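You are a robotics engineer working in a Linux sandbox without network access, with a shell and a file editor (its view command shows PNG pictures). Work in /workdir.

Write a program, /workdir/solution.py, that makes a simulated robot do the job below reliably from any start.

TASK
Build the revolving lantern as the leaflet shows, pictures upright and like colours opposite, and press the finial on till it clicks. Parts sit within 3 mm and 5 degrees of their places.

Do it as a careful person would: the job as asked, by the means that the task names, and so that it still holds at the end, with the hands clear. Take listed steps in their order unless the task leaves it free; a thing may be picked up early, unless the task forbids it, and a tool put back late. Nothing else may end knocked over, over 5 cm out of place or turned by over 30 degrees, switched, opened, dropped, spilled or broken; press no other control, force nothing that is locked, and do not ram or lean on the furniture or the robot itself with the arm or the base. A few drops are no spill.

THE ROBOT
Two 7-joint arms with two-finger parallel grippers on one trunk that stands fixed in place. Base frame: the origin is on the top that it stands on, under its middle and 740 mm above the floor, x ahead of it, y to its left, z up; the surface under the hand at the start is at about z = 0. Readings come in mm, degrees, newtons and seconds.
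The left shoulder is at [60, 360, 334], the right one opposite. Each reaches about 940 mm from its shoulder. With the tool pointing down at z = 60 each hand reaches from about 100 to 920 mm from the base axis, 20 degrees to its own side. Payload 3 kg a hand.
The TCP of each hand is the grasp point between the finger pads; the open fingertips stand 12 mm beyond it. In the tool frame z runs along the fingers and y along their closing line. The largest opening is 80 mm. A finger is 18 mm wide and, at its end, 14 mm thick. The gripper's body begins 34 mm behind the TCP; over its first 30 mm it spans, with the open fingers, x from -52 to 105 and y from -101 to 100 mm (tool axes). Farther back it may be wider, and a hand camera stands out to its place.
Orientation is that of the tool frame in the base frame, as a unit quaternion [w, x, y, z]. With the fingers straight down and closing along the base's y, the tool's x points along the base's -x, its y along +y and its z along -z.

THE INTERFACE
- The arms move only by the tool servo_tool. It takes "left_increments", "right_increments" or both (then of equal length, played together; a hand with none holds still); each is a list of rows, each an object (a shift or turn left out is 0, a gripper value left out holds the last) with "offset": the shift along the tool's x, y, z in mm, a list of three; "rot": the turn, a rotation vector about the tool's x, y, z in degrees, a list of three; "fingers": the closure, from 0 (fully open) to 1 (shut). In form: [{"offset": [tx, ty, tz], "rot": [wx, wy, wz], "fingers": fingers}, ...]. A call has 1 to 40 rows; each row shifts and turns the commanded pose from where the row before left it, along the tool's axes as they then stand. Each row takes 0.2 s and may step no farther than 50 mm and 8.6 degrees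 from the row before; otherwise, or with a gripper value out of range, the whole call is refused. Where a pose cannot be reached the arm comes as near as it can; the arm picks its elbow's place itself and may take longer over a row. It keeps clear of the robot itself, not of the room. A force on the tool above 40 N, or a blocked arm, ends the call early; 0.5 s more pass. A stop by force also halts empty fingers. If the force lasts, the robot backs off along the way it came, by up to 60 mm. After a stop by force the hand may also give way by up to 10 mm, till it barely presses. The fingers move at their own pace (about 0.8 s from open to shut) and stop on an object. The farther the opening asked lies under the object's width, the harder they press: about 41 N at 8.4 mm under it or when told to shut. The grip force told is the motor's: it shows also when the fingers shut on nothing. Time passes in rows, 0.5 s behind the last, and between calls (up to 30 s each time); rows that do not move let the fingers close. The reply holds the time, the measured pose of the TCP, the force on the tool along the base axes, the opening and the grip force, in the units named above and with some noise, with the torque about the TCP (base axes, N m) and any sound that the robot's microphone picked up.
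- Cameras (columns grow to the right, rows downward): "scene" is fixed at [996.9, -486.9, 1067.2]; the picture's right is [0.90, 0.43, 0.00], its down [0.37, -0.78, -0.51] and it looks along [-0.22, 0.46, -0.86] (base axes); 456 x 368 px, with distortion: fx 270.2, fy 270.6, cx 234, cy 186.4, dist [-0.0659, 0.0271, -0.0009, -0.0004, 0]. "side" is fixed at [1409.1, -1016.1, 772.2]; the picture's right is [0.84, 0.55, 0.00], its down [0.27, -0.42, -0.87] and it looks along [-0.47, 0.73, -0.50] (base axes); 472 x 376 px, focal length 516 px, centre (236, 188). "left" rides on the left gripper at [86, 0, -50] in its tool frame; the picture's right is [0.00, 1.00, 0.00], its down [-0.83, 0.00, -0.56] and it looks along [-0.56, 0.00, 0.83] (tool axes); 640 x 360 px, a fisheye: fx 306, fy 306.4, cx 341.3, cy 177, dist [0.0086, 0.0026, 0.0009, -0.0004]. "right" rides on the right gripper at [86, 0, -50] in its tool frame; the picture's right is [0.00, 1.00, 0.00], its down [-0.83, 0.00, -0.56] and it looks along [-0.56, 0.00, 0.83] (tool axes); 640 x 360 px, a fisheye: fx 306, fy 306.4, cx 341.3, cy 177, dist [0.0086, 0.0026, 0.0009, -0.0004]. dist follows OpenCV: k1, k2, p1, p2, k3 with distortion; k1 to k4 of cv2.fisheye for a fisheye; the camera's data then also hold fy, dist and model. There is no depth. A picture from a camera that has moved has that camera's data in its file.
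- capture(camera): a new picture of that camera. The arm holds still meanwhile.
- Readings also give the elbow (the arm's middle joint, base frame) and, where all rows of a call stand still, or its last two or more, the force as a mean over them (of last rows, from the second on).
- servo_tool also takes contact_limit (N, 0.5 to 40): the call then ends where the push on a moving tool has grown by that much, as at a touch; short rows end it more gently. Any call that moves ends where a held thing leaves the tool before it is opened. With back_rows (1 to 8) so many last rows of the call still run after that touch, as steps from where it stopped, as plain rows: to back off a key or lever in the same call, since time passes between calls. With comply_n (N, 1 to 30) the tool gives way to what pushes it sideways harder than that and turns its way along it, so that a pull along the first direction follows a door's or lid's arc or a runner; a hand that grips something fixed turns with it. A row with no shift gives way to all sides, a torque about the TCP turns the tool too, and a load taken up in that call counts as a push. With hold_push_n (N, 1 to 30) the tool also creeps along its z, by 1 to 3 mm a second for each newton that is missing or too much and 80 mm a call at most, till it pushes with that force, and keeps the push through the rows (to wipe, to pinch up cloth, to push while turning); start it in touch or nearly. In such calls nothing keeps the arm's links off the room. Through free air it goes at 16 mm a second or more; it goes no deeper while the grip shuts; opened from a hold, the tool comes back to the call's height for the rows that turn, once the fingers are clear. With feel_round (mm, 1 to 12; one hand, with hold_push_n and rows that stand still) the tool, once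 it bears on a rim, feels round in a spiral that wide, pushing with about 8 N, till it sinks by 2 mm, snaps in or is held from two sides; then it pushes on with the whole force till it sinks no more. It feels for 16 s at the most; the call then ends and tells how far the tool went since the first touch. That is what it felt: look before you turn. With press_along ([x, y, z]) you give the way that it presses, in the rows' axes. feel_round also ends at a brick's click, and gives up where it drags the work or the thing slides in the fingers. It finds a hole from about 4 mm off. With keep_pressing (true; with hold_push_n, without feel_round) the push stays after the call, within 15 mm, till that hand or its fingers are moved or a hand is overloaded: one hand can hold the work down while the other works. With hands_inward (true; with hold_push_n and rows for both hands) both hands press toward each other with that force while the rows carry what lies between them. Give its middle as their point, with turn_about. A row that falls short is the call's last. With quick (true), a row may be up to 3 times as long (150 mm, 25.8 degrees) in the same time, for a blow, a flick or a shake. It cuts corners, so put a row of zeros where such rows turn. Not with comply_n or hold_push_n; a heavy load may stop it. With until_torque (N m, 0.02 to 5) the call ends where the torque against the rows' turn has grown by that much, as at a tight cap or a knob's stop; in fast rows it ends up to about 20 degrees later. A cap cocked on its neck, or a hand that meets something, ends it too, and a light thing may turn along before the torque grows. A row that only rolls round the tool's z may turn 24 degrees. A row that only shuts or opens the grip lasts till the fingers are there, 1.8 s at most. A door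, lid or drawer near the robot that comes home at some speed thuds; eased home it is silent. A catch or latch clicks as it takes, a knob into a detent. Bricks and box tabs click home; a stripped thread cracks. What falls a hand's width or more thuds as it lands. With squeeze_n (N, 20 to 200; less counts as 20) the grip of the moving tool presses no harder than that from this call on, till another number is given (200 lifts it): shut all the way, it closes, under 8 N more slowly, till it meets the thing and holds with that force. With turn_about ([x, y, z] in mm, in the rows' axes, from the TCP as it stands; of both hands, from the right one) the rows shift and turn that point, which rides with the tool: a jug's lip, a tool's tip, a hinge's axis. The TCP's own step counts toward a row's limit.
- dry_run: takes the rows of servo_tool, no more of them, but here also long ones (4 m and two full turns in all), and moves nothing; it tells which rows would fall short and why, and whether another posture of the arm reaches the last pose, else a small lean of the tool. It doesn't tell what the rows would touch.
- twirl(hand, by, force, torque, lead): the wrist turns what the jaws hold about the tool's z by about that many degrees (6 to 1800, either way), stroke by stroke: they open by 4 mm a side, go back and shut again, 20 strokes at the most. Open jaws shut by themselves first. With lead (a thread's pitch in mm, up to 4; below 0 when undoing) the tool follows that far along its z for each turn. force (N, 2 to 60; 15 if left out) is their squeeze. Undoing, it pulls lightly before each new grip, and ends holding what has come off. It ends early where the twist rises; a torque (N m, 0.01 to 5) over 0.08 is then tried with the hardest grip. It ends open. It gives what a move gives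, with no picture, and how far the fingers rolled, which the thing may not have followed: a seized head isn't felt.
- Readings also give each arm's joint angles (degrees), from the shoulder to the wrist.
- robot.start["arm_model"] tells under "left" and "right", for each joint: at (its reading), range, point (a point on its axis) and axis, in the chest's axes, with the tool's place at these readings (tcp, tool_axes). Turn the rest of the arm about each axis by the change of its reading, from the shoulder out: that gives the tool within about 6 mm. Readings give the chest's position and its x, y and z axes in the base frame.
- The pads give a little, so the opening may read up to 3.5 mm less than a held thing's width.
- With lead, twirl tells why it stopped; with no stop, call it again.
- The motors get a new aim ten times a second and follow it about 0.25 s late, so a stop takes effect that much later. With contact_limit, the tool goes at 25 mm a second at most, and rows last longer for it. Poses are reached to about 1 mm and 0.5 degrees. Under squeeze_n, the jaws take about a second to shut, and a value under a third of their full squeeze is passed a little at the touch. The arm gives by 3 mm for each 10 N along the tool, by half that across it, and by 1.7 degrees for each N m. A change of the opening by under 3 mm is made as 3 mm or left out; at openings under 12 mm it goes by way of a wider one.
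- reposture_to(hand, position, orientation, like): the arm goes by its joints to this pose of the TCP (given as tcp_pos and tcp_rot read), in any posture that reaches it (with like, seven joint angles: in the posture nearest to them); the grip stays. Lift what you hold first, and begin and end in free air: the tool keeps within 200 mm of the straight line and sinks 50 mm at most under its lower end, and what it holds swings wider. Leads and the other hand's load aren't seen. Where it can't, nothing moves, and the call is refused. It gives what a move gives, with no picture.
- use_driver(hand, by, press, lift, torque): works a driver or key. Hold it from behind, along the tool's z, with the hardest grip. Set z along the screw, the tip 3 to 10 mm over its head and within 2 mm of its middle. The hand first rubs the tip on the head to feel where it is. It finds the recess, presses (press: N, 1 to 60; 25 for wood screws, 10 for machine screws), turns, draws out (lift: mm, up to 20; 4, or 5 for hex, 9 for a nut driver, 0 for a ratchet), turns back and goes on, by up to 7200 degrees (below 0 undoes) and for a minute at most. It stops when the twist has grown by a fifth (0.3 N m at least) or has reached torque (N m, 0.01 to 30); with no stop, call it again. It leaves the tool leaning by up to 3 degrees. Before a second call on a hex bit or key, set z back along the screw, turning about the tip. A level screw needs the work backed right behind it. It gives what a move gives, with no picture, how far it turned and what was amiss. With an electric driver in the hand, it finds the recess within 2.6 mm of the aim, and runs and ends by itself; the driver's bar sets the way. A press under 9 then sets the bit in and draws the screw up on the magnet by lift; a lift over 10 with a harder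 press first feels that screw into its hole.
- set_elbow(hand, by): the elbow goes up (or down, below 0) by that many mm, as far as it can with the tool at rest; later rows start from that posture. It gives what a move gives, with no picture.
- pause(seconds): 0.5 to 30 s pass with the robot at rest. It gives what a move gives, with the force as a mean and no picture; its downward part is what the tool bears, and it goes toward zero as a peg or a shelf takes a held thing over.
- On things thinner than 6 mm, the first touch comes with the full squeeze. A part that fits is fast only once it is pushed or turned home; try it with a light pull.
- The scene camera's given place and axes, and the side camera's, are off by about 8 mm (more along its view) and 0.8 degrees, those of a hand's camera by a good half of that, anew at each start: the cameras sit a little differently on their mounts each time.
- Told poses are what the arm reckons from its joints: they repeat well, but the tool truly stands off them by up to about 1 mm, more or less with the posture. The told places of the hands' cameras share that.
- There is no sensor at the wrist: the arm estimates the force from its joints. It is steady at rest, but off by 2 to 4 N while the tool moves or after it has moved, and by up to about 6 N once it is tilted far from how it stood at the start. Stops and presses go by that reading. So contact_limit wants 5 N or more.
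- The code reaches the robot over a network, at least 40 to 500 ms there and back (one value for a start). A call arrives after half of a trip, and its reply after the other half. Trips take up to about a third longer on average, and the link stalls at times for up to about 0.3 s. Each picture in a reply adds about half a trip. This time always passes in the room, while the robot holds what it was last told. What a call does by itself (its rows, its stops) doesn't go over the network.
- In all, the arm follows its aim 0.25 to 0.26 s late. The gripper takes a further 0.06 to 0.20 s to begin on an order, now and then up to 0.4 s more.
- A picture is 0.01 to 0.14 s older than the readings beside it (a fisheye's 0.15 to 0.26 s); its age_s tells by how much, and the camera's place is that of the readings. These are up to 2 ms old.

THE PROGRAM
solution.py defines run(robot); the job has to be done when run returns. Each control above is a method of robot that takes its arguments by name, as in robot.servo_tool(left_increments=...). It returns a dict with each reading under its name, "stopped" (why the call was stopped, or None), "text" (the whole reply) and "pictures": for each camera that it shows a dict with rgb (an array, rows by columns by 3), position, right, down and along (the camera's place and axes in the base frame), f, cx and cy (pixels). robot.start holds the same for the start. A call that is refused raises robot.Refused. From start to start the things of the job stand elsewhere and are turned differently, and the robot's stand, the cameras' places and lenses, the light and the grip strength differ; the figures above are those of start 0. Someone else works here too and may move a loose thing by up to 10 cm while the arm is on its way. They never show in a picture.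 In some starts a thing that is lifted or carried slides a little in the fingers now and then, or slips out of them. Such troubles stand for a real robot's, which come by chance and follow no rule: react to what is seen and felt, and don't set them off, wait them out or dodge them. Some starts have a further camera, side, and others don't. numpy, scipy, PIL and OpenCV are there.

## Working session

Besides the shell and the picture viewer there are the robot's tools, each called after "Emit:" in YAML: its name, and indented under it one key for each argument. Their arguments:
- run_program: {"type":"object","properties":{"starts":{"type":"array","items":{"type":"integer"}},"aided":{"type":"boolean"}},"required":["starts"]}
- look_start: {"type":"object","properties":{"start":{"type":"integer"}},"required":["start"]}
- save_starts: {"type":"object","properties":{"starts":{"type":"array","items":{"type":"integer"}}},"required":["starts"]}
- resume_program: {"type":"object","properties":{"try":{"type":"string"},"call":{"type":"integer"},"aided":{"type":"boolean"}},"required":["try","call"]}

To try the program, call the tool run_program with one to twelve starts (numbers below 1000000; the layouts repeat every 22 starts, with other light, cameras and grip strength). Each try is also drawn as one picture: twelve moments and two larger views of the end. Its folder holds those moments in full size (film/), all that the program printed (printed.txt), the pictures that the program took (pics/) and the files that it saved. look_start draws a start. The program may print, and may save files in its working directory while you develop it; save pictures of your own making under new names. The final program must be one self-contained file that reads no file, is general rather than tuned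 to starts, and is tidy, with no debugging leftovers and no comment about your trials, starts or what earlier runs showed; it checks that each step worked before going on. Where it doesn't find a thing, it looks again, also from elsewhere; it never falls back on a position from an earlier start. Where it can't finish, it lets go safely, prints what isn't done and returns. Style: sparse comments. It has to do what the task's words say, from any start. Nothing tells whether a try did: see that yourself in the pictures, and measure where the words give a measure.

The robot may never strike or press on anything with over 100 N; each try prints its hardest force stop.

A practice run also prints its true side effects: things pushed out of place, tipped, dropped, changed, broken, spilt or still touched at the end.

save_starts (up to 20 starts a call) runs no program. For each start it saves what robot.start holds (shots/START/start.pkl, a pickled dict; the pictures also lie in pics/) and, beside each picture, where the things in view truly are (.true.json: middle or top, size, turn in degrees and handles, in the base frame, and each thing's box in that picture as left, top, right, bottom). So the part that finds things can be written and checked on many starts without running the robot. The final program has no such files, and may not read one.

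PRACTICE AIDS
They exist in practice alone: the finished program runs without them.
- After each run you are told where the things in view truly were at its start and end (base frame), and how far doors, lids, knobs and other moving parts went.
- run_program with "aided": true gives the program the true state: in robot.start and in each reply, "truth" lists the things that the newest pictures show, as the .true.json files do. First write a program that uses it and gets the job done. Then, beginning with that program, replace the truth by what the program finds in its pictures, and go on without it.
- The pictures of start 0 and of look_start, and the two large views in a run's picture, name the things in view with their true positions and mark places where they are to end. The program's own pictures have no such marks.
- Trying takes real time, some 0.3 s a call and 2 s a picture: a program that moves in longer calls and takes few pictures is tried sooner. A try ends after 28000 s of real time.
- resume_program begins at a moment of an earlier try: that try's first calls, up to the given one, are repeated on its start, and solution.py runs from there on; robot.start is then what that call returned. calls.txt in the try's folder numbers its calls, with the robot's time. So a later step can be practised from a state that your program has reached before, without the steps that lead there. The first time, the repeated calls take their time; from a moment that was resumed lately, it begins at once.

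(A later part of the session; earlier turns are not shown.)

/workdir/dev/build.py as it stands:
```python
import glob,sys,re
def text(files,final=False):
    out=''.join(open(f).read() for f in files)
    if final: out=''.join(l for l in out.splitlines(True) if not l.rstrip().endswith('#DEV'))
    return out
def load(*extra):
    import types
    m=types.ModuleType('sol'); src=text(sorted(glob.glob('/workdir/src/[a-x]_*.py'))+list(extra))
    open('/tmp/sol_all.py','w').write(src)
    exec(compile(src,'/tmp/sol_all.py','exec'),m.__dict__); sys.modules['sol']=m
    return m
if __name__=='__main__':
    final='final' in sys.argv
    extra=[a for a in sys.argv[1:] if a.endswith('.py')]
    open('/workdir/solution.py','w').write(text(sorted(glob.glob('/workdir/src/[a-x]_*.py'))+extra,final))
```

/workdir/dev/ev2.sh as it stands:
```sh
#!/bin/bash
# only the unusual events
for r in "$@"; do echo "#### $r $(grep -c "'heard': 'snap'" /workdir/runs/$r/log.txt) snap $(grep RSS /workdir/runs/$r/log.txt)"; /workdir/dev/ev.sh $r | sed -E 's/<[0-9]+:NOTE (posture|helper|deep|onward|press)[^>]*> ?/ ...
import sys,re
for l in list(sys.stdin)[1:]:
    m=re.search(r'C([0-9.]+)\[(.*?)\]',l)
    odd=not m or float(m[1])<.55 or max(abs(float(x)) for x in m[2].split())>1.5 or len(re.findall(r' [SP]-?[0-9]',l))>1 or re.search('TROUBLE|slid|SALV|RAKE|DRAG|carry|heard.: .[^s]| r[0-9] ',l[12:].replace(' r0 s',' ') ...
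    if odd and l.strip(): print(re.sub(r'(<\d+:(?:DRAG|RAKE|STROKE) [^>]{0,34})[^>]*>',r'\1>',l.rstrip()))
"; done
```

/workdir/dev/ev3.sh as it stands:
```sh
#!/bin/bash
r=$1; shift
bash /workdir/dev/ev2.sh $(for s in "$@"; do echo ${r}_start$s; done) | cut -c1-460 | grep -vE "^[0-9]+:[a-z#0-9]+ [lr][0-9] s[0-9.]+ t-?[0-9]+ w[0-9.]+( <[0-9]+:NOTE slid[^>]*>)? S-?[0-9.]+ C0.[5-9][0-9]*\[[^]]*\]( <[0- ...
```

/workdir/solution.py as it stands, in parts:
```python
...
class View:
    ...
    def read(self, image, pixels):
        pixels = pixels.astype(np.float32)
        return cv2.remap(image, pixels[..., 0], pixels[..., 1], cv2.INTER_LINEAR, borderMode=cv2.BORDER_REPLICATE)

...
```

Emit:
run_program:
  starts: [193,194,195,196,197,198,199,200]

```text
start 193: the program ran to its end; ended at 1239 s after 717 calls; force stops 0; side effects: none; picture: runs/090_start193/film.png
truly, at the start (base frame, mm): lantern base middle [684.0, 19.0, 11.0], turned 80.0 degrees; lantern light middle [885.0, 167.0, 9.0], turned 114.0 degrees; spindle middle [757.0, 155.0, 47.0], turned 79.0 degrees; paper drum middle [895.0, 267.0, 36.0], turned 76.0 degrees; grooved post middle [764.0, 194.0, 73.0], turned 79.0 degrees; grooved post middle [772.0, 233.0, 73.0], turned 79.0 degrees; grooved post middle [779.0, 273.0, 73.0], turned 79.0 degrees; grooved post middle [786.0, 312.0, 73.0], turned 79.0 degrees; yellow lantern panel middle [825.0, 405.0, 63.0], turned 86.0 degrees; pink lantern panel middle [791.0, 407.0, 63.0], turned 86.0 degrees; yellow lantern panel middle [753.0, 409.0, 63.0], turned 86.0 degrees; pink lantern panel middle [715.0, 412.0, 63.0], turned 86.0 degrees; top frame middle [790.0, -425.0, 15.0], turned -165.0 degrees; lantern roof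 middle [778.0, -154.0, 31.0], turned -88.0 degrees; finial middle [827.0, -32.0, 9.0], turned 174.0 degrees; beater middle [405.0, -194.0, 63.0], turned -90.0 degrees
truly, at the end (base frame, mm): lantern base middle [683.0, 18.0, 11.0], turned 81.0 degrees; lantern light middle [683.0, 18.0, 27.0], turned 140.0 degrees; spindle middle [683.0, 18.0, 65.0], turned 29.0 degrees; paper drum middle [683.0, 18.0, 87.0], turned 82.0 degrees; grooved post middle [622.0, -26.0, 73.0], turned 81.0 degrees; grooved post middle [639.0, 78.0, 73.0], turned -9.0 degrees; grooved post middle [744.0, 62.0, 73.0], turned -8.0 degrees; grooved post middle [727.0, -43.0, 73.0], turned 81.0 degrees; yellow lantern panel middle [674.0, -35.0, 73.0], turned -9.0 degrees; pink lantern panel middle [631.0, 25.0, 73.0], turned 81.0 degrees; yellow lantern panel middle [691.0, 70.0, 73.0], turned 171.0 degrees; pink lantern panel middle [735.0, 9.0, 73.0], turned 81.0 degrees; top frame middle [683.0, 18.0, 134.0], turned -99.0 degrees; lantern roof middle [684.0, 18.0, 163.0], turned -9.0 degrees; finial middle [684.0, 18.0, 201.0], turned -83.0 degrees; xylophone leaflet middle [559.0, 380.0, 133.0], turned -90.0 degrees
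The lantern is built.

start 194: the program ran to its end; ended at 1395 s after 713 calls; force stops 0; side effects: none; picture: runs/090_start194/film.png
truly, at the start (base frame, mm): lantern base middle [713.0, 13.0, 11.0], turned 87.0 degrees; lantern light middle [883.0, 262.0, 9.0], turned -40.0 degrees; spindle middle [764.0, 134.0, 47.0], turned 103.0 degrees; paper drum middle [870.0, -4.0, 36.0], turned 20.0 degrees; grooved post middle [755.0, 173.0, 73.0], turned 103.0 degrees; grooved post middle [746.0, 212.0, 73.0], turned 103.0 degrees; grooved post middle [738.0, 251.0, 73.0], turned 103.0 degrees; grooved post middle [729.0, 290.0, 73.0], turned 103.0 degrees; yellow lantern panel middle [826.0, 394.0, 63.0], turned 72.0 degrees; pink lantern panel middle [794.0, 404.0, 63.0], turned 72.0 degrees; yellow lantern panel middle [757.0, 416.0, 63.0], turned 72.0 degrees; pink lantern panel middle [721.0, 427.0, 63.0], turned 72.0 degrees; top frame middle [815.0, -333.0, 18.0], turned 175.0 degrees; lantern roof middle [759.0, -158.0, 31.0], turned -103.0 degrees; finial middle [890.0, 160.0, 9.0], turned 156.0 degrees; lantern leaflet middle [552.0, -311.0, 133.0], turned 86.0 degrees
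truly, at the end (base frame, mm): lantern base middle [714.0, 13.0, 11.0], turned 87.0 degrees; lantern light middle [714.0, 12.0, 27.0], turned 65.0 degrees; paper drum middle [714.0, 11.0, 87.0], turned 65.0 degrees; grooved post middle [664.0, 68.0, 73.0], turned -4.0 degrees; grooved post middle [770.0, 63.0, 73.0], turned -3.0 degrees; grooved post middle [765.0, -43.0, 73.0], turned -3.0 degrees; grooved post middle [659.0, -37.0, 73.0], turned -92.0 degrees; yellow lantern panel middle [713.0, -40.0, 73.0], turned -3.0 degrees; pink lantern panel middle [661.0, 15.0, 73.0], turned 88.0 degrees; yellow lantern panel middle [717.0, 66.0, 73.0], turned -3.0 degrees; pink lantern panel middle [767.0, 11.0, 73.0], turned 87.0 degrees; top frame middle [715.0, 13.0, 134.0], turned 177.0 degrees; lantern roof middle [716.0, 13.0, 163.0], turned -93.0 degrees; finial middle [716.0, 13.0, 201.0], turned 73.0 degrees; xylophone leaflet middle [559.0, 380.0, 133.0], turned -90.0 degrees; lantern leaflet middle [552.0, -311.0, 133.0], turned 86.0 degrees
The lantern is built.

start 195: the program ran to its end; ended at 1335 s after 786 calls; force stops 0; side effects: none; picture: runs/090_start195/film.png
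truly, at the start (base frame, mm): lantern base middle [794.0, 110.0, 11.0], turned 94.0 degrees; lantern light middle [918.0, 142.0, 9.0], turned 132.0 degrees; spindle middle [726.0, 223.0, 47.0], turned 90.0 degrees; paper drum middle [855.0, 261.0, 36.0], turned -66.0 degrees; grooved post middle [726.0, 263.0, 73.0], turned 90.0 degrees; grooved post middle [727.0, 303.0, 73.0], turned 90.0 degrees; grooved post middle [727.0, 343.0, 73.0], turned 90.0 degrees; grooved post middle [727.0, 383.0, 73.0], turned 90.0 degrees; yellow lantern panel middle [839.0, 492.0, 63.0], turned 85.0 degrees; pink lantern panel middle [805.0, 496.0, 63.0], turned 85.0 degrees; yellow lantern panel middle [767.0, 499.0, 63.0], turned 85.0 degrees; pink lantern panel middle [730.0, 503.0, 63.0], turned 85.0 degrees; top frame middle [849.0, -279.0, 14.0], turned 7.0 degrees; lantern roof middle [558.0, 139.0, 31.0], turned 76.0 degrees; finial middle [872.0, -45.0, 9.0], turned -98.0 degrees; xylophone leaflet middle [559.0, 480.0, 133.0], turned -90.0 degrees
truly, at the end (base frame, mm): lantern base middle [795.0, 111.0, 11.0], turned 95.0 degrees; lantern light middle [794.0, 111.0, 27.0], turned 59.0 degrees; paper drum middle [794.0, 111.0, 87.0], turned -121.0 degrees; grooved post middle [852.0, 63.0, 73.0], turned 5.0 degrees; grooved post middle [747.0, 53.0, 73.0], turned 95.0 degrees; grooved post middle [843.0, 168.0, 73.0], turned -85.0 degrees; grooved post middle [737.0, 159.0, 73.0], turned 5.0 degrees; yellow lantern panel middle [800.0, 58.0, 73.0], turned 5.0 degrees; pink lantern panel middle [742.0, 107.0, 73.0], turned 95.0 degrees; yellow lantern panel middle [790.0, 164.0, 73.0], turned -175.0 degrees; pink lantern panel middle [848.0, 116.0, 73.0], turned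 95.0 degrees; top frame middle [795.0, 111.0, 134.0], turned 5.0 degrees; lantern roof middle [796.0, 112.0, 163.0], turned -175.0 degrees; finial middle [796.0, 112.0, 201.0], turned 112.0 degrees; xylophone leaflet middle [559.0, 480.0, 133.0], turned -90.0 degrees; lantern leaflet middle [594.0, -250.0, 133.0], turned 86.0 degrees
The lantern is built.

start 196: the program ran to its end; ended at 1236 s after 776 calls; force stops 0; side effects: none; picture: runs/090_start196/film.png
truly, at the start (base frame, mm): lantern base middle [737.0, 15.0, 11.0], turned 89.0 degrees; lantern light middle [878.0, -51.0, 9.0], turned -69.0 degrees; spindle middle [708.0, 139.0, 47.0], turned 66.0 degrees; paper drum middle [887.0, 97.0, 36.0], turned 122.0 degrees; grooved post middle [725.0, 176.0, 73.0], turned 66.0 degrees; grooved post middle [741.0, 212.0, 73.0], turned 66.0 degrees; grooved post middle [757.0, 249.0, 73.0], turned 66.0 degrees; grooved post middle [773.0, 285.0, 73.0], turned 66.0 degrees; yellow lantern panel middle [817.0, 433.0, 63.0], turned 101.0 degrees; pink lantern panel middle [784.0, 427.0, 63.0], turned 101.0 degrees; yellow lantern panel middle [747.0, 420.0, 63.0], turned 101.0 degrees; pink lantern panel middle [709.0, 413.0, 63.0], turned 101.0 degrees; top frame middle [841.0, -395.0, 14.0], turned 1.0 degrees; lantern roof middle [753.0, -187.0, 31.0], turned -85.0 degrees; finial middle [888.0, 223.0, 9.0], turned -118.0 degrees; beater middle [405.0, -194.0, 63.0], turned -90.0 degrees
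truly, at the end (base frame, mm): lantern base middle [738.0, 16.0, 11.0], turned 89.0 degrees; lantern light middle [738.0, 16.0, 27.0], turned -128.0 degrees; spindle middle [738.0, 15.0, 65.0], turned 135.0 degrees; paper drum middle [738.0, 15.0, 87.0], turned 32.0 degrees; grooved post middle [790.0, -38.0, 73.0], turned -91.0 degrees; grooved post middle [684.0, -37.0, 73.0], turned -1.0 degrees; grooved post middle [792.0, 68.0, 73.0], turned 89.0 degrees; grooved post middle [686.0, 69.0, 73.0], turned 89.0 degrees; yellow lantern panel middle [738.0, -38.0, 73.0], turned 179.0 degrees; pink lantern panel middle [791.0, 15.0, 73.0], turned -91.0 degrees; yellow lantern panel middle [739.0, 68.0, 73.0], turned -1.0 degrees; pink lantern panel middle [685.0, 17.0, 73.0], turned 89.0 degrees; top frame middle [739.0, 15.0, 134.0], turned 89.0 degrees; lantern roof middle [739.0, 15.0, 163.0], turned -91.0 degrees; finial middle [739.0, 15.0, 201.0], turned 14.0 degrees; xylophone leaflet middle [559.0, 380.0, 133.0], turned -90.0 degrees
The lantern is built.

start 197: the program ran to its end; ended at 1295 s after 844 calls; force stops 0; side effects: none; picture: runs/090_start197/film.png
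truly, at the start (base frame, mm): lantern base middle [727.0, 4.0, 11.0], turned 6.0 degrees; lantern light middle [849.0, 8.0, 9.0], turned 155.0 degrees; spindle middle [719.0, 129.0, 47.0], turned 84.0 degrees; paper drum middle [909.0, 425.0, 36.0], turned -100.0 degrees; grooved post middle [723.0, 169.0, 73.0], turned 84.0 degrees; grooved post middle [727.0, 209.0, 73.0], turned 84.0 degrees; grooved post middle [731.0, 249.0, 73.0], turned 84.0 degrees; grooved post middle [735.0, 289.0, 73.0], turned 84.0 degrees; yellow lantern panel middle [830.0, 391.0, 63.0], turned 86.0 degrees; pink lantern panel middle [797.0, 394.0, 63.0], turned 86.0 degrees; yellow lantern panel middle [759.0, 397.0, 63.0], turned 86.0 degrees; pink lantern panel middle [721.0, 399.0, 63.0], turned 86.0 degrees; top frame middle [811.0, -439.0, 15.0], turned 62.0 degrees; lantern roof middle [831.0, -187.0, 31.0], turned 125.0 degrees; finial middle [894.0, -57.0, 9.0], turned -55.0 degrees; xylophone leaflet middle [559.0, 380.0, 133.0], turned -90.0 degrees
truly, at the end (base frame, mm): lantern base middle [728.0, -1.0, 11.0], turned 6.0 degrees; lantern light middle [729.0, -1.0, 27.0], turned -168.0 degrees; spindle middle [729.0, -2.0, 65.0], turned 129.0 degrees; paper drum middle [729.0, -1.0, 87.0], turned -89.0 degrees; grooved post middle [775.0, 58.0, 73.0], turned -174.0 degrees; grooved post middle [681.0, -59.0, 73.0], turned 6.0 degrees; grooved post middle [787.0, -48.0, 73.0], turned -174.0 degrees; grooved post middle [670.0, 46.0, 73.0], turned 96.0 degrees; yellow lantern panel middle [723.0, 52.0, 73.0], turned 6.0 degrees; pink lantern panel middle [675.0, -6.0, 73.0], turned -84.0 degrees; yellow lantern panel middle [735.0, -53.0, 73.0], turned -174.0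 degrees; pink lantern panel middle [781.0, 5.0, 73.0], turned 97.0 degrees; top frame middle [729.0, -1.0, 134.0], turned 96.0 degrees; lantern roof middle [728.0, -1.0, 163.0], turned 97.0 degrees; finial middle [728.0, -1.0, 201.0], turned -99.0 degrees; xylophone leaflet middle [559.0, 380.0, 133.0], turned -90.0 degrees
The lantern is built.

start 198: the program ran to its end; ended at 1324 s after 864 calls; force stops 0; side effects: none; picture: runs/090_start198/film.png
truly, at the start (base frame, mm): lantern base middle [571.0, 37.0, 11.0], turned 76.0 degrees; lantern light middle [854.0, 60.0, 9.0], turned 71.0 degrees; spindle middle [762.0, 134.0, 47.0], turned 79.0 degrees; paper drum middle [709.0, -18.0, 36.0], turned -92.0 degrees; grooved post middle [769.0, 173.0, 73.0], turned 79.0 degrees; grooved post middle [777.0, 212.0, 73.0], turned 79.0 degrees; grooved post middle [784.0, 252.0, 73.0], turned 79.0 degrees; grooved post middle [792.0, 291.0, 73.0], turned 79.0 degrees; yellow lantern panel middle [813.0, 439.0, 63.0], turned 100.0 degrees; pink lantern panel middle [779.0, 433.0, 63.0], turned 100.0 degrees; yellow lantern panel middle [742.0, 427.0, 63.0], turned 100.0 degrees; pink lantern panel middle [705.0, 421.0, 63.0], turned 100.0 degrees; top frame middle [827.0, -371.0, 16.0], turned -76.0 degrees; lantern roof middle [762.0, -202.0, 31.0], turned 88.0 degrees; finial middle [905.0, -173.0, 9.0], turned 166.0 degrees; lantern leaflet middle [547.0, -315.0, 133.0], turned 90.0 degrees
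truly, at the end (base frame, mm): lantern base middle [571.0, 37.0, 11.0], turned 76.0 degrees; lantern light middle [572.0, 38.0, 27.0], turned -115.0 degrees; spindle middle [572.0, 37.0, 65.0], turned 89.0 degrees; paper drum middle [572.0, 38.0, 87.0], turned -60.0 degrees; grooved post middle [507.0, -1.0, 73.0], turned -14.0 degrees; grooved post middle [610.0, -27.0, 73.0], turned 76.0 degrees; grooved post middle [533.0, 102.0, 73.0], turned 76.0 degrees; grooved post middle [636.0, 75.0, 73.0], turned -14.0 degrees; yellow lantern panel middle [520.0, 50.0, 73.0], turned -104.0 degrees; pink lantern panel middle [558.0, -14.0, 73.0], turned 166.0 degrees; yellow lantern panel middle [623.0, 24.0, 73.0], turned 76.0 degrees; pink lantern panel middle [585.0, 88.0, 73.0], turned -14.0 degrees; top frame middle [572.0, 37.0, 134.0], turned -104.0 degrees; lantern roof middle [572.0, 37.0, 163.0], turned 76.0 degrees; finial middle [572.0, 37.0, 201.0], turned -104.0 degrees; xylophone leaflet middle [559.0, 380.0, 133.0], turned -90.0 degrees
The lantern is built.

start 199: the program ran to its end; ended at 1067 s after 666 calls; force stops 0; side effects: none; picture: runs/090_start199/film.png
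truly, at the start (base frame, mm): lantern base middle [765.0, -9.0, 11.0], turned 83.0 degrees; lantern light middle [638.0, 83.0, 9.0], turned 44.0 degrees; spindle middle [732.0, 145.0, 47.0], turned 89.0 degrees; paper drum middle [841.0, 147.0, 36.0], turned -82.0 degrees; grooved post middle [733.0, 185.0, 73.0], turned 89.0 degrees; grooved post middle [734.0, 225.0, 73.0], turned 89.0 degrees; grooved post middle [735.0, 265.0, 73.0], turned 89.0 degrees; grooved post middle [736.0, 305.0, 73.0], turned 89.0 degrees; yellow lantern panel middle [852.0, 419.0, 63.0], turned 105.0 degrees; pink lantern panel middle [820.0, 410.0, 63.0], turned 105.0 degrees; yellow lantern panel middle [783.0, 400.0, 63.0], turned 105.0 degrees; pink lantern panel middle [746.0, 391.0, 63.0], turned 105.0 degrees; top frame middle [812.0, -425.0, 14.0], turned -26.0 degrees; lantern roof middle [737.0, -217.0, 31.0], turned 97.0 degrees; finial middle [629.0, -47.0, 9.0], turned -27.0 degrees; xylophone leaflet middle [559.0, 380.0, 133.0], turned -90.0 degrees
truly, at the end (base frame, mm): lantern base middle [725.0, 7.0, 11.0], turned 75.0 degrees; lantern light middle [725.0, 6.0, 27.0], turned 28.0 degrees; spindle middle [725.0, 6.0, 65.0], turned 119.0 degrees; paper drum middle [725.0, 6.0, 87.0], turned -98.0 degrees; grooved post middle [763.0, -58.0, 73.0], turned -14.0 degrees; grooved post middle [660.0, -31.0, 73.0], turned -104.0 degrees; grooved post middle [790.0, 45.0, 73.0], turned 165.0 degrees; grooved post middle [687.0, 71.0, 73.0], turned 76.0 degrees; yellow lantern panel middle [776.0, -7.0, 73.0], turned 75.0 degrees; pink lantern panel middle [739.0, 58.0, 73.0], turned 165.0 degrees; yellow lantern panel middle [674.0, 20.0, 73.0], turned 75.0 degrees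; pink lantern panel middle [711.0, -45.0, 73.0], turned -15.0 degrees; top frame middle [726.0, 6.0, 134.0], turned -15.0 degrees; lantern roof middle [726.0, 6.0, 163.0], turned 75.0 degrees; finial middle [726.0, 6.0, 201.0], turned -120.0 degrees; lantern leaflet middle [539.0, -380.0, 133.0], turned 89.0 degrees
The lantern is built.

start 200: the program ran to its end; ended at 1257 s after 667 calls; force stops 0; side effects: none; picture: runs/090_start200/film.png
truly, at the start (base frame, mm): lantern base middle [687.0, -79.0, 11.0], turned 96.0 degrees; lantern light middle [847.0, -47.0, 9.0], turned -130.0 degrees; spindle middle [728.0, 48.0, 47.0], turned 98.0 degrees; paper drum middle [868.0, 45.0, 36.0], turned -163.0 degrees; grooved post middle [723.0, 87.0, 73.0], turned 98.0 degrees; grooved post middle [717.0, 127.0, 73.0], turned 98.0 degrees; grooved post middle [712.0, 167.0, 73.0], turned 98.0 degrees; grooved post middle [707.0, 206.0, 73.0], turned 98.0 degrees; yellow lantern panel middle [859.0, 366.0, 63.0], turned 120.0 degrees; pink lantern panel middle [830.0, 349.0, 63.0], turned 120.0 degrees; yellow lantern panel middle [797.0, 330.0, 63.0], turned 120.0 degrees; pink lantern panel middle [765.0, 311.0, 63.0], turned 120.0 degrees; top frame middle [815.0, -462.0, 14.0], turned 92.0 degrees; lantern roof middle [794.0, -278.0, 31.0], turned 14.0 degrees; finial middle [812.0, -167.0, 9.0], turned 159.0 degrees; gift box leaflet middle [551.0, 720.0, 133.0], turned 90.0 degrees
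truly, at the end (base frame, mm): lantern base middle [688.0, -80.0, 11.0], turned 96.0 degrees; lantern light middle [688.0, -79.0, 27.0], turned -170.0 degrees; spindle middle [688.0, -79.0, 65.0], turned 36.0 degrees; paper drum middle [688.0, -79.0, 87.0], turned 143.0 degrees; grooved post middle [746.0, -127.0, 73.0], turned 96.0 degrees; grooved post middle [735.0, -21.0, 73.0], turned -174.0 degrees; grooved post middle [641.0, -138.0, 73.0], turned 96.0 degrees; grooved post middle [630.0, -33.0, 73.0], turned 96.0 degrees; yellow lantern panel middle [694.0, -132.0, 73.0], turned -173.0 degrees; pink lantern panel middle [741.0, -75.0, 73.0], turned 96.0 degrees; yellow lantern panel middle [683.0, -27.0, 73.0], turned -174.0 degrees; pink lantern panel middle [636.0, -86.0, 73.0], turned 96.0 degrees; top frame middle [688.0, -80.0, 134.0], turned 97.0 degrees; lantern roof middle [689.0, -80.0, 163.0], turned 7.0 degrees; finial middle [689.0, -80.0, 201.0], turned -174.0 degrees; lantern leaflet middle [545.0, -458.0, 133.0], turned 91.0 degrees
The lantern is built.
```

```bash
cd /workdir; diff -r src dev/src_090 && echo same; bash dev/ev3.sh 090 {193..200} 2>&1 | head -80
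```

```text
same
#### 090_start193 1 snap RSS 862 cpu 225
520:drum l0 s0.66 t-20 <531:TROUBLE the drum is not where it was>
1338:panel#1 l0 s0.9 t5 <1371:TROUBLE the panel could not be reached>
#### 090_start194 1 snap RSS 728 cpu 188
<75:RAKE light 0.1960684757292008 ('left', > <94:STROKE 0.35962358265394617 0.277163477696> w0.5 S0.3 C0.53[-0.38 0.02 0.14]
#### 090_start195 1 snap RSS 451 cpu 214
<77:RAKE finial 0 None None> <80:RAKE light 0.06150289278133101 ('left',> <103:STROKE 0.17028395914239192 0.119184332793> w0.07 <156:NOTE slid [-0.2 -6.9 3. ]> S2.5 P2.1 C0.8[-0.15 -0.3 0.6 ]
230:light l0 s0.1 t-40 <259:TROUBLE the light slipped out of the fingers> C0.51[-0.41 -1.51 -0.11] <285:RAKE finial 0 None None>
288:spindle l0 s0.84 t-15 w0.34 S0.4 C0.72[-0.34 -0.41 0.21] <424:RAKE finial 0 None None>
427:drum l0 s0.94 t10 w0.67 S0.5 C0.74[ 0.02 -0.1 0.42] <523:RAKE finial 0 None None> <526:DRAG post stand post#0 left [18. -0. 0.>
862:post#2 l0 s0.83 t-10 w0.2 S1.3 C0.85[ 0.12 -0.49 0.02] <963:RAKE finial 0.05751680819179829 ('right> <983:STROKE 0.14154273295331712 0.077087223843> w0.72 S0.4 C0.7[-0.15 -0.13 -0.13] <1093:carry>
1820:frame r0 s0.7 t30 w0.38 S3.0 P-0.4 C0.48[ 0.51 0.17 -0.75]
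#### 090_start196 1 snap RSS 692 cpu 233
<75:RAKE finial 0.00020019910094086358 ('le> <78:RAKE light 0.08814274796729747 ('right'> <99:STROKE 0.21344847157460875 0.159213158783> w0.45 S-0.9 C0.75[-0.12 -0.17 -0.6 ]
200:light r0 s0.35 t-30 w0.42 S0.0 C0.78[-0.17 0.6 0.17] <296:RAKE finial 0.0021722628450145188 ('lef>
299:spindle r0 s0.81 t25 w0.42 S0.9 C0.79[0.35 0.64 0.17] <434:RAKE finial 0.0021919879148373875 ('lef>
437:drum l0 s0.6 t30 w0.9 S1.1 C0.73[0.62 0.53 0.91] <537:RAKE finial 0.03310859436001625 ('left'> <564:STROKE 0.052204518813998194 0.04110117128> w0.28 S0.2 C0.7[-0.05 0.69 -0.21] <677:carry>
#### 090_start197 1 snap RSS 753 cpu 265
<75:RAKE finial 0 None None>
78:light l0 s0.41 t-30 w0.3 S0.5 C0.83[0.68 0.21 0.07] <167:RAKE finial 0.04871177604366075 ('right> <188:STROKE 0.08812969956654076 0.068430555171> <223:STROKE 0.10485392821026825 0.062538806931> w0.41 S-0.3 C0.66[-0.34 -0.01 -0.2 ] <337:carry>
339:spindle r0 s0.85 t25 w0.49 S0.3 C0.71[-0.18 0.26 0.25] <476:carry> <478:RAKE drum 0.2763168870019198 ('left', '> <500:STROKE 0.4958096426588503 0.3857311691683> w0.43 S0.8 C0.53[-0.65 0.04 0.18]
605:drum l0 s0.6 t20 w0.91 S1.3 C0.61[10.56 -2.38 2.58] <703:TROUBLE the drum does not sit right>
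#### 090_start198 1 snap RSS 325 cpu 187
<76:RAKE finial 0.052740462352167894 ('righ> <97:STROKE 0.21477230491566984 0.145878665952> w0.48 S-0.1 C0.79[0.09 0.38 0.35] <211:carry>
411:light l0 s0.56 t-30 <425:TROUBLE the light is not where it was> <443:RAKE light 0.12468320761452249 ('left',> <466:STROKE 0.34392812562935143 0.219067135632> w0.05 S0.6 C0.72[-0.3 -0.05 0.19]
1117:post#3 l3 s0.93 t0 <1140:TROUBLE the post slipped out of the fingers>
#### 090_start199 1 snap RSS 653 cpu 170
#### 090_start200 1 snap RSS 422 cpu 165
```

```bash
cd /workdir; python dev/build.py final; python /tmp/unused.py; awk 'length>120' solution.py; grep -n "DEV\|log(" solution.py; wc solution.py; python -c "import ast;ast.parse(open('solution.py').read())"; grep -n "open(\|imwrite\|pickle\|import " solution.py; grep -n "#" solution.py | head -100
```

```text
unused run
undefined set()
352:    warm, blue, bright = np.log(r / g), np.log(b / g), np.maximum(r, g)
834:    brightness = np.log(np.median([v.image.mean(2) for v in views], 0) + .05)
1043:        return np.median(np.log((rgb[:, 1] + .02) / (rgb[:, 2] + .02)))
  2360  14906 121542 solution.py
2:import itertools
3:from collections import namedtuple
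5:import cv2
6:import numpy as np
7:from scipy.linalg import block_diag
8:from scipy.spatial.transform import Rotation
39:# ---------------------------------------------------------------- poses
94:# ---------------------------------------------------------------- arm model
109:        # Balls (x, y, z, radius) that cover the links, by the frame that they ride on.
260:# ---------------------------------------------------------------- parts
283:# A part has its origin in the middle of its lowest face; the outlines of painted solids are looked for.
307:# Flat marks that are looked for as well.
314:# A wooden part that has fallen may lie on wood.
319:    return name.split('#')[0]
343:# ---------------------------------------------------------------- pictures
400:        # The place told with the picture wanders against that of the tool, so it is not used.
462:# ---------------------------------------------------------------- finding parts
478:# Turns to try, and the colours expected (weight over 0) or not (under 0) around a part on the table.
527:            # Before a wooden stand, a wooden part shows by its edges alone.
645:# ---------------------------------------------------------------- fitting outlines
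753:    # From close by, the shapes are less exact than the pixels.
773:    # Beside the pose, each view has a shift of its own, and a width by which the paints spill over their edges.
793:# ---------------------------------------------------------------- the cameras' mounts
795:# Points and directions of the lines where the dark pads meet the white fingers, with the hand wide open.
855:    # The unknowns: the two mounts, the error of each view, and a shift of each arm as a whole.
876:# ---------------------------------------------------------------- the scene
881:# How far a part that rests somewhere may be off its assumed pose (shifts, then turns).
885:# Where a measurement from close by starts: what holds parts may have turned, and panels lean in their slots.
894:SEATS = {'post stand': {'spindle': pose(-80, 0, 6), **{f'post#{i}': pose(x, 0, 7) for i, x in enumerate(POST_SLOTS)}},
895:         'panel stand': {f'panel#{i}': pose(0, y, 8) for i, y in enumerate(PANEL_SLOTS)}}
898:# Spots (x, z) in the right half of each picture that are dark only when it is upright.
937:            # One picture hardly tells height from distance.
956:        self.poses.update({f'leaflet#{i}': T for i, T in enumerate(kept)})
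989:        # It is turned about its axis, as far as it looks the same, till its y is level and its x points down.
1046:# ---------------------------------------------------------------- planning
1124:        # The margin is less near the two ends, where things may be close.
1141:    # Two trees of ways grow from the ends till they share a pose.
1155:# ---------------------------------------------------------------- moving and looking
1158:# Tool poses (point, heading, tilt, spin) from which the right hand looks the table over; the left mirrors them.
1240:            # It may slide down in the fingers.
1252:        # Given a long leg at once, the robot would choose a way of its own.
1317:        # The pads are looked for only once the mounts are roughly known.
1332:# ---------------------------------------------------------------- how each part is handled
1351:# turns: how often a grip repeats around the part; width: between the pads; opening: on the way to it;
1352:# entry: length of the way into its seat; support: what it is built on; seats: its places there.
1374:# Where to try next if a part stands on the rim of its seat.
1377:# Tool poses whose camera looks at the origin from all sides, and the boxes by which a hand hides things.
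1383:# slant: how the open jaws stand against the part as it will lie between them.
1412:# ---------------------------------------------------------------- picking and placing
1439:            # Wood hardly shows against the wood of its stand.
1463:                # A finger that has landed on a neighbour tips it aside.
1503:        # The force reading may stop the tool in free air.
1599:            # It is to bear lightly on its seat: a light part may bounce out if it is dropped the last bit.
1666:        # What may have toppled has to fit well to pass as upright.
1736:# ---------------------------------------------------------------- choosing what to do
1820:            # It counts for a little if one end at least is within reach of a hand.
1857:        # A panel would slide along its slot.
1876:            # A post is best turned as far as its hole allows, against the way that the whole would swing.
1909:            # It may stand on a leaflet's foot.
1930:# ---------------------------------------------------------------- parts that have toppled
1945:# The better grips come first; the finial needs these if it stands.
1950:# Ways to a panel's edge (slant, opening, worth); one that is raised but little is scooped up by the lower finger.
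1967:        # A post is best squared up in its stand first, and a panel is best not squeezed in between the others.
1969:        # A panel that is held by its very rim hangs askew.
2081:# ---------------------------------------------------------------- building
2108:                    # A second grip sets the post square again.
2188:        # Failing that, it goes where the other hand can take it over.
2246:            # Of two that lean on each other, the flatter one lies on top.
```

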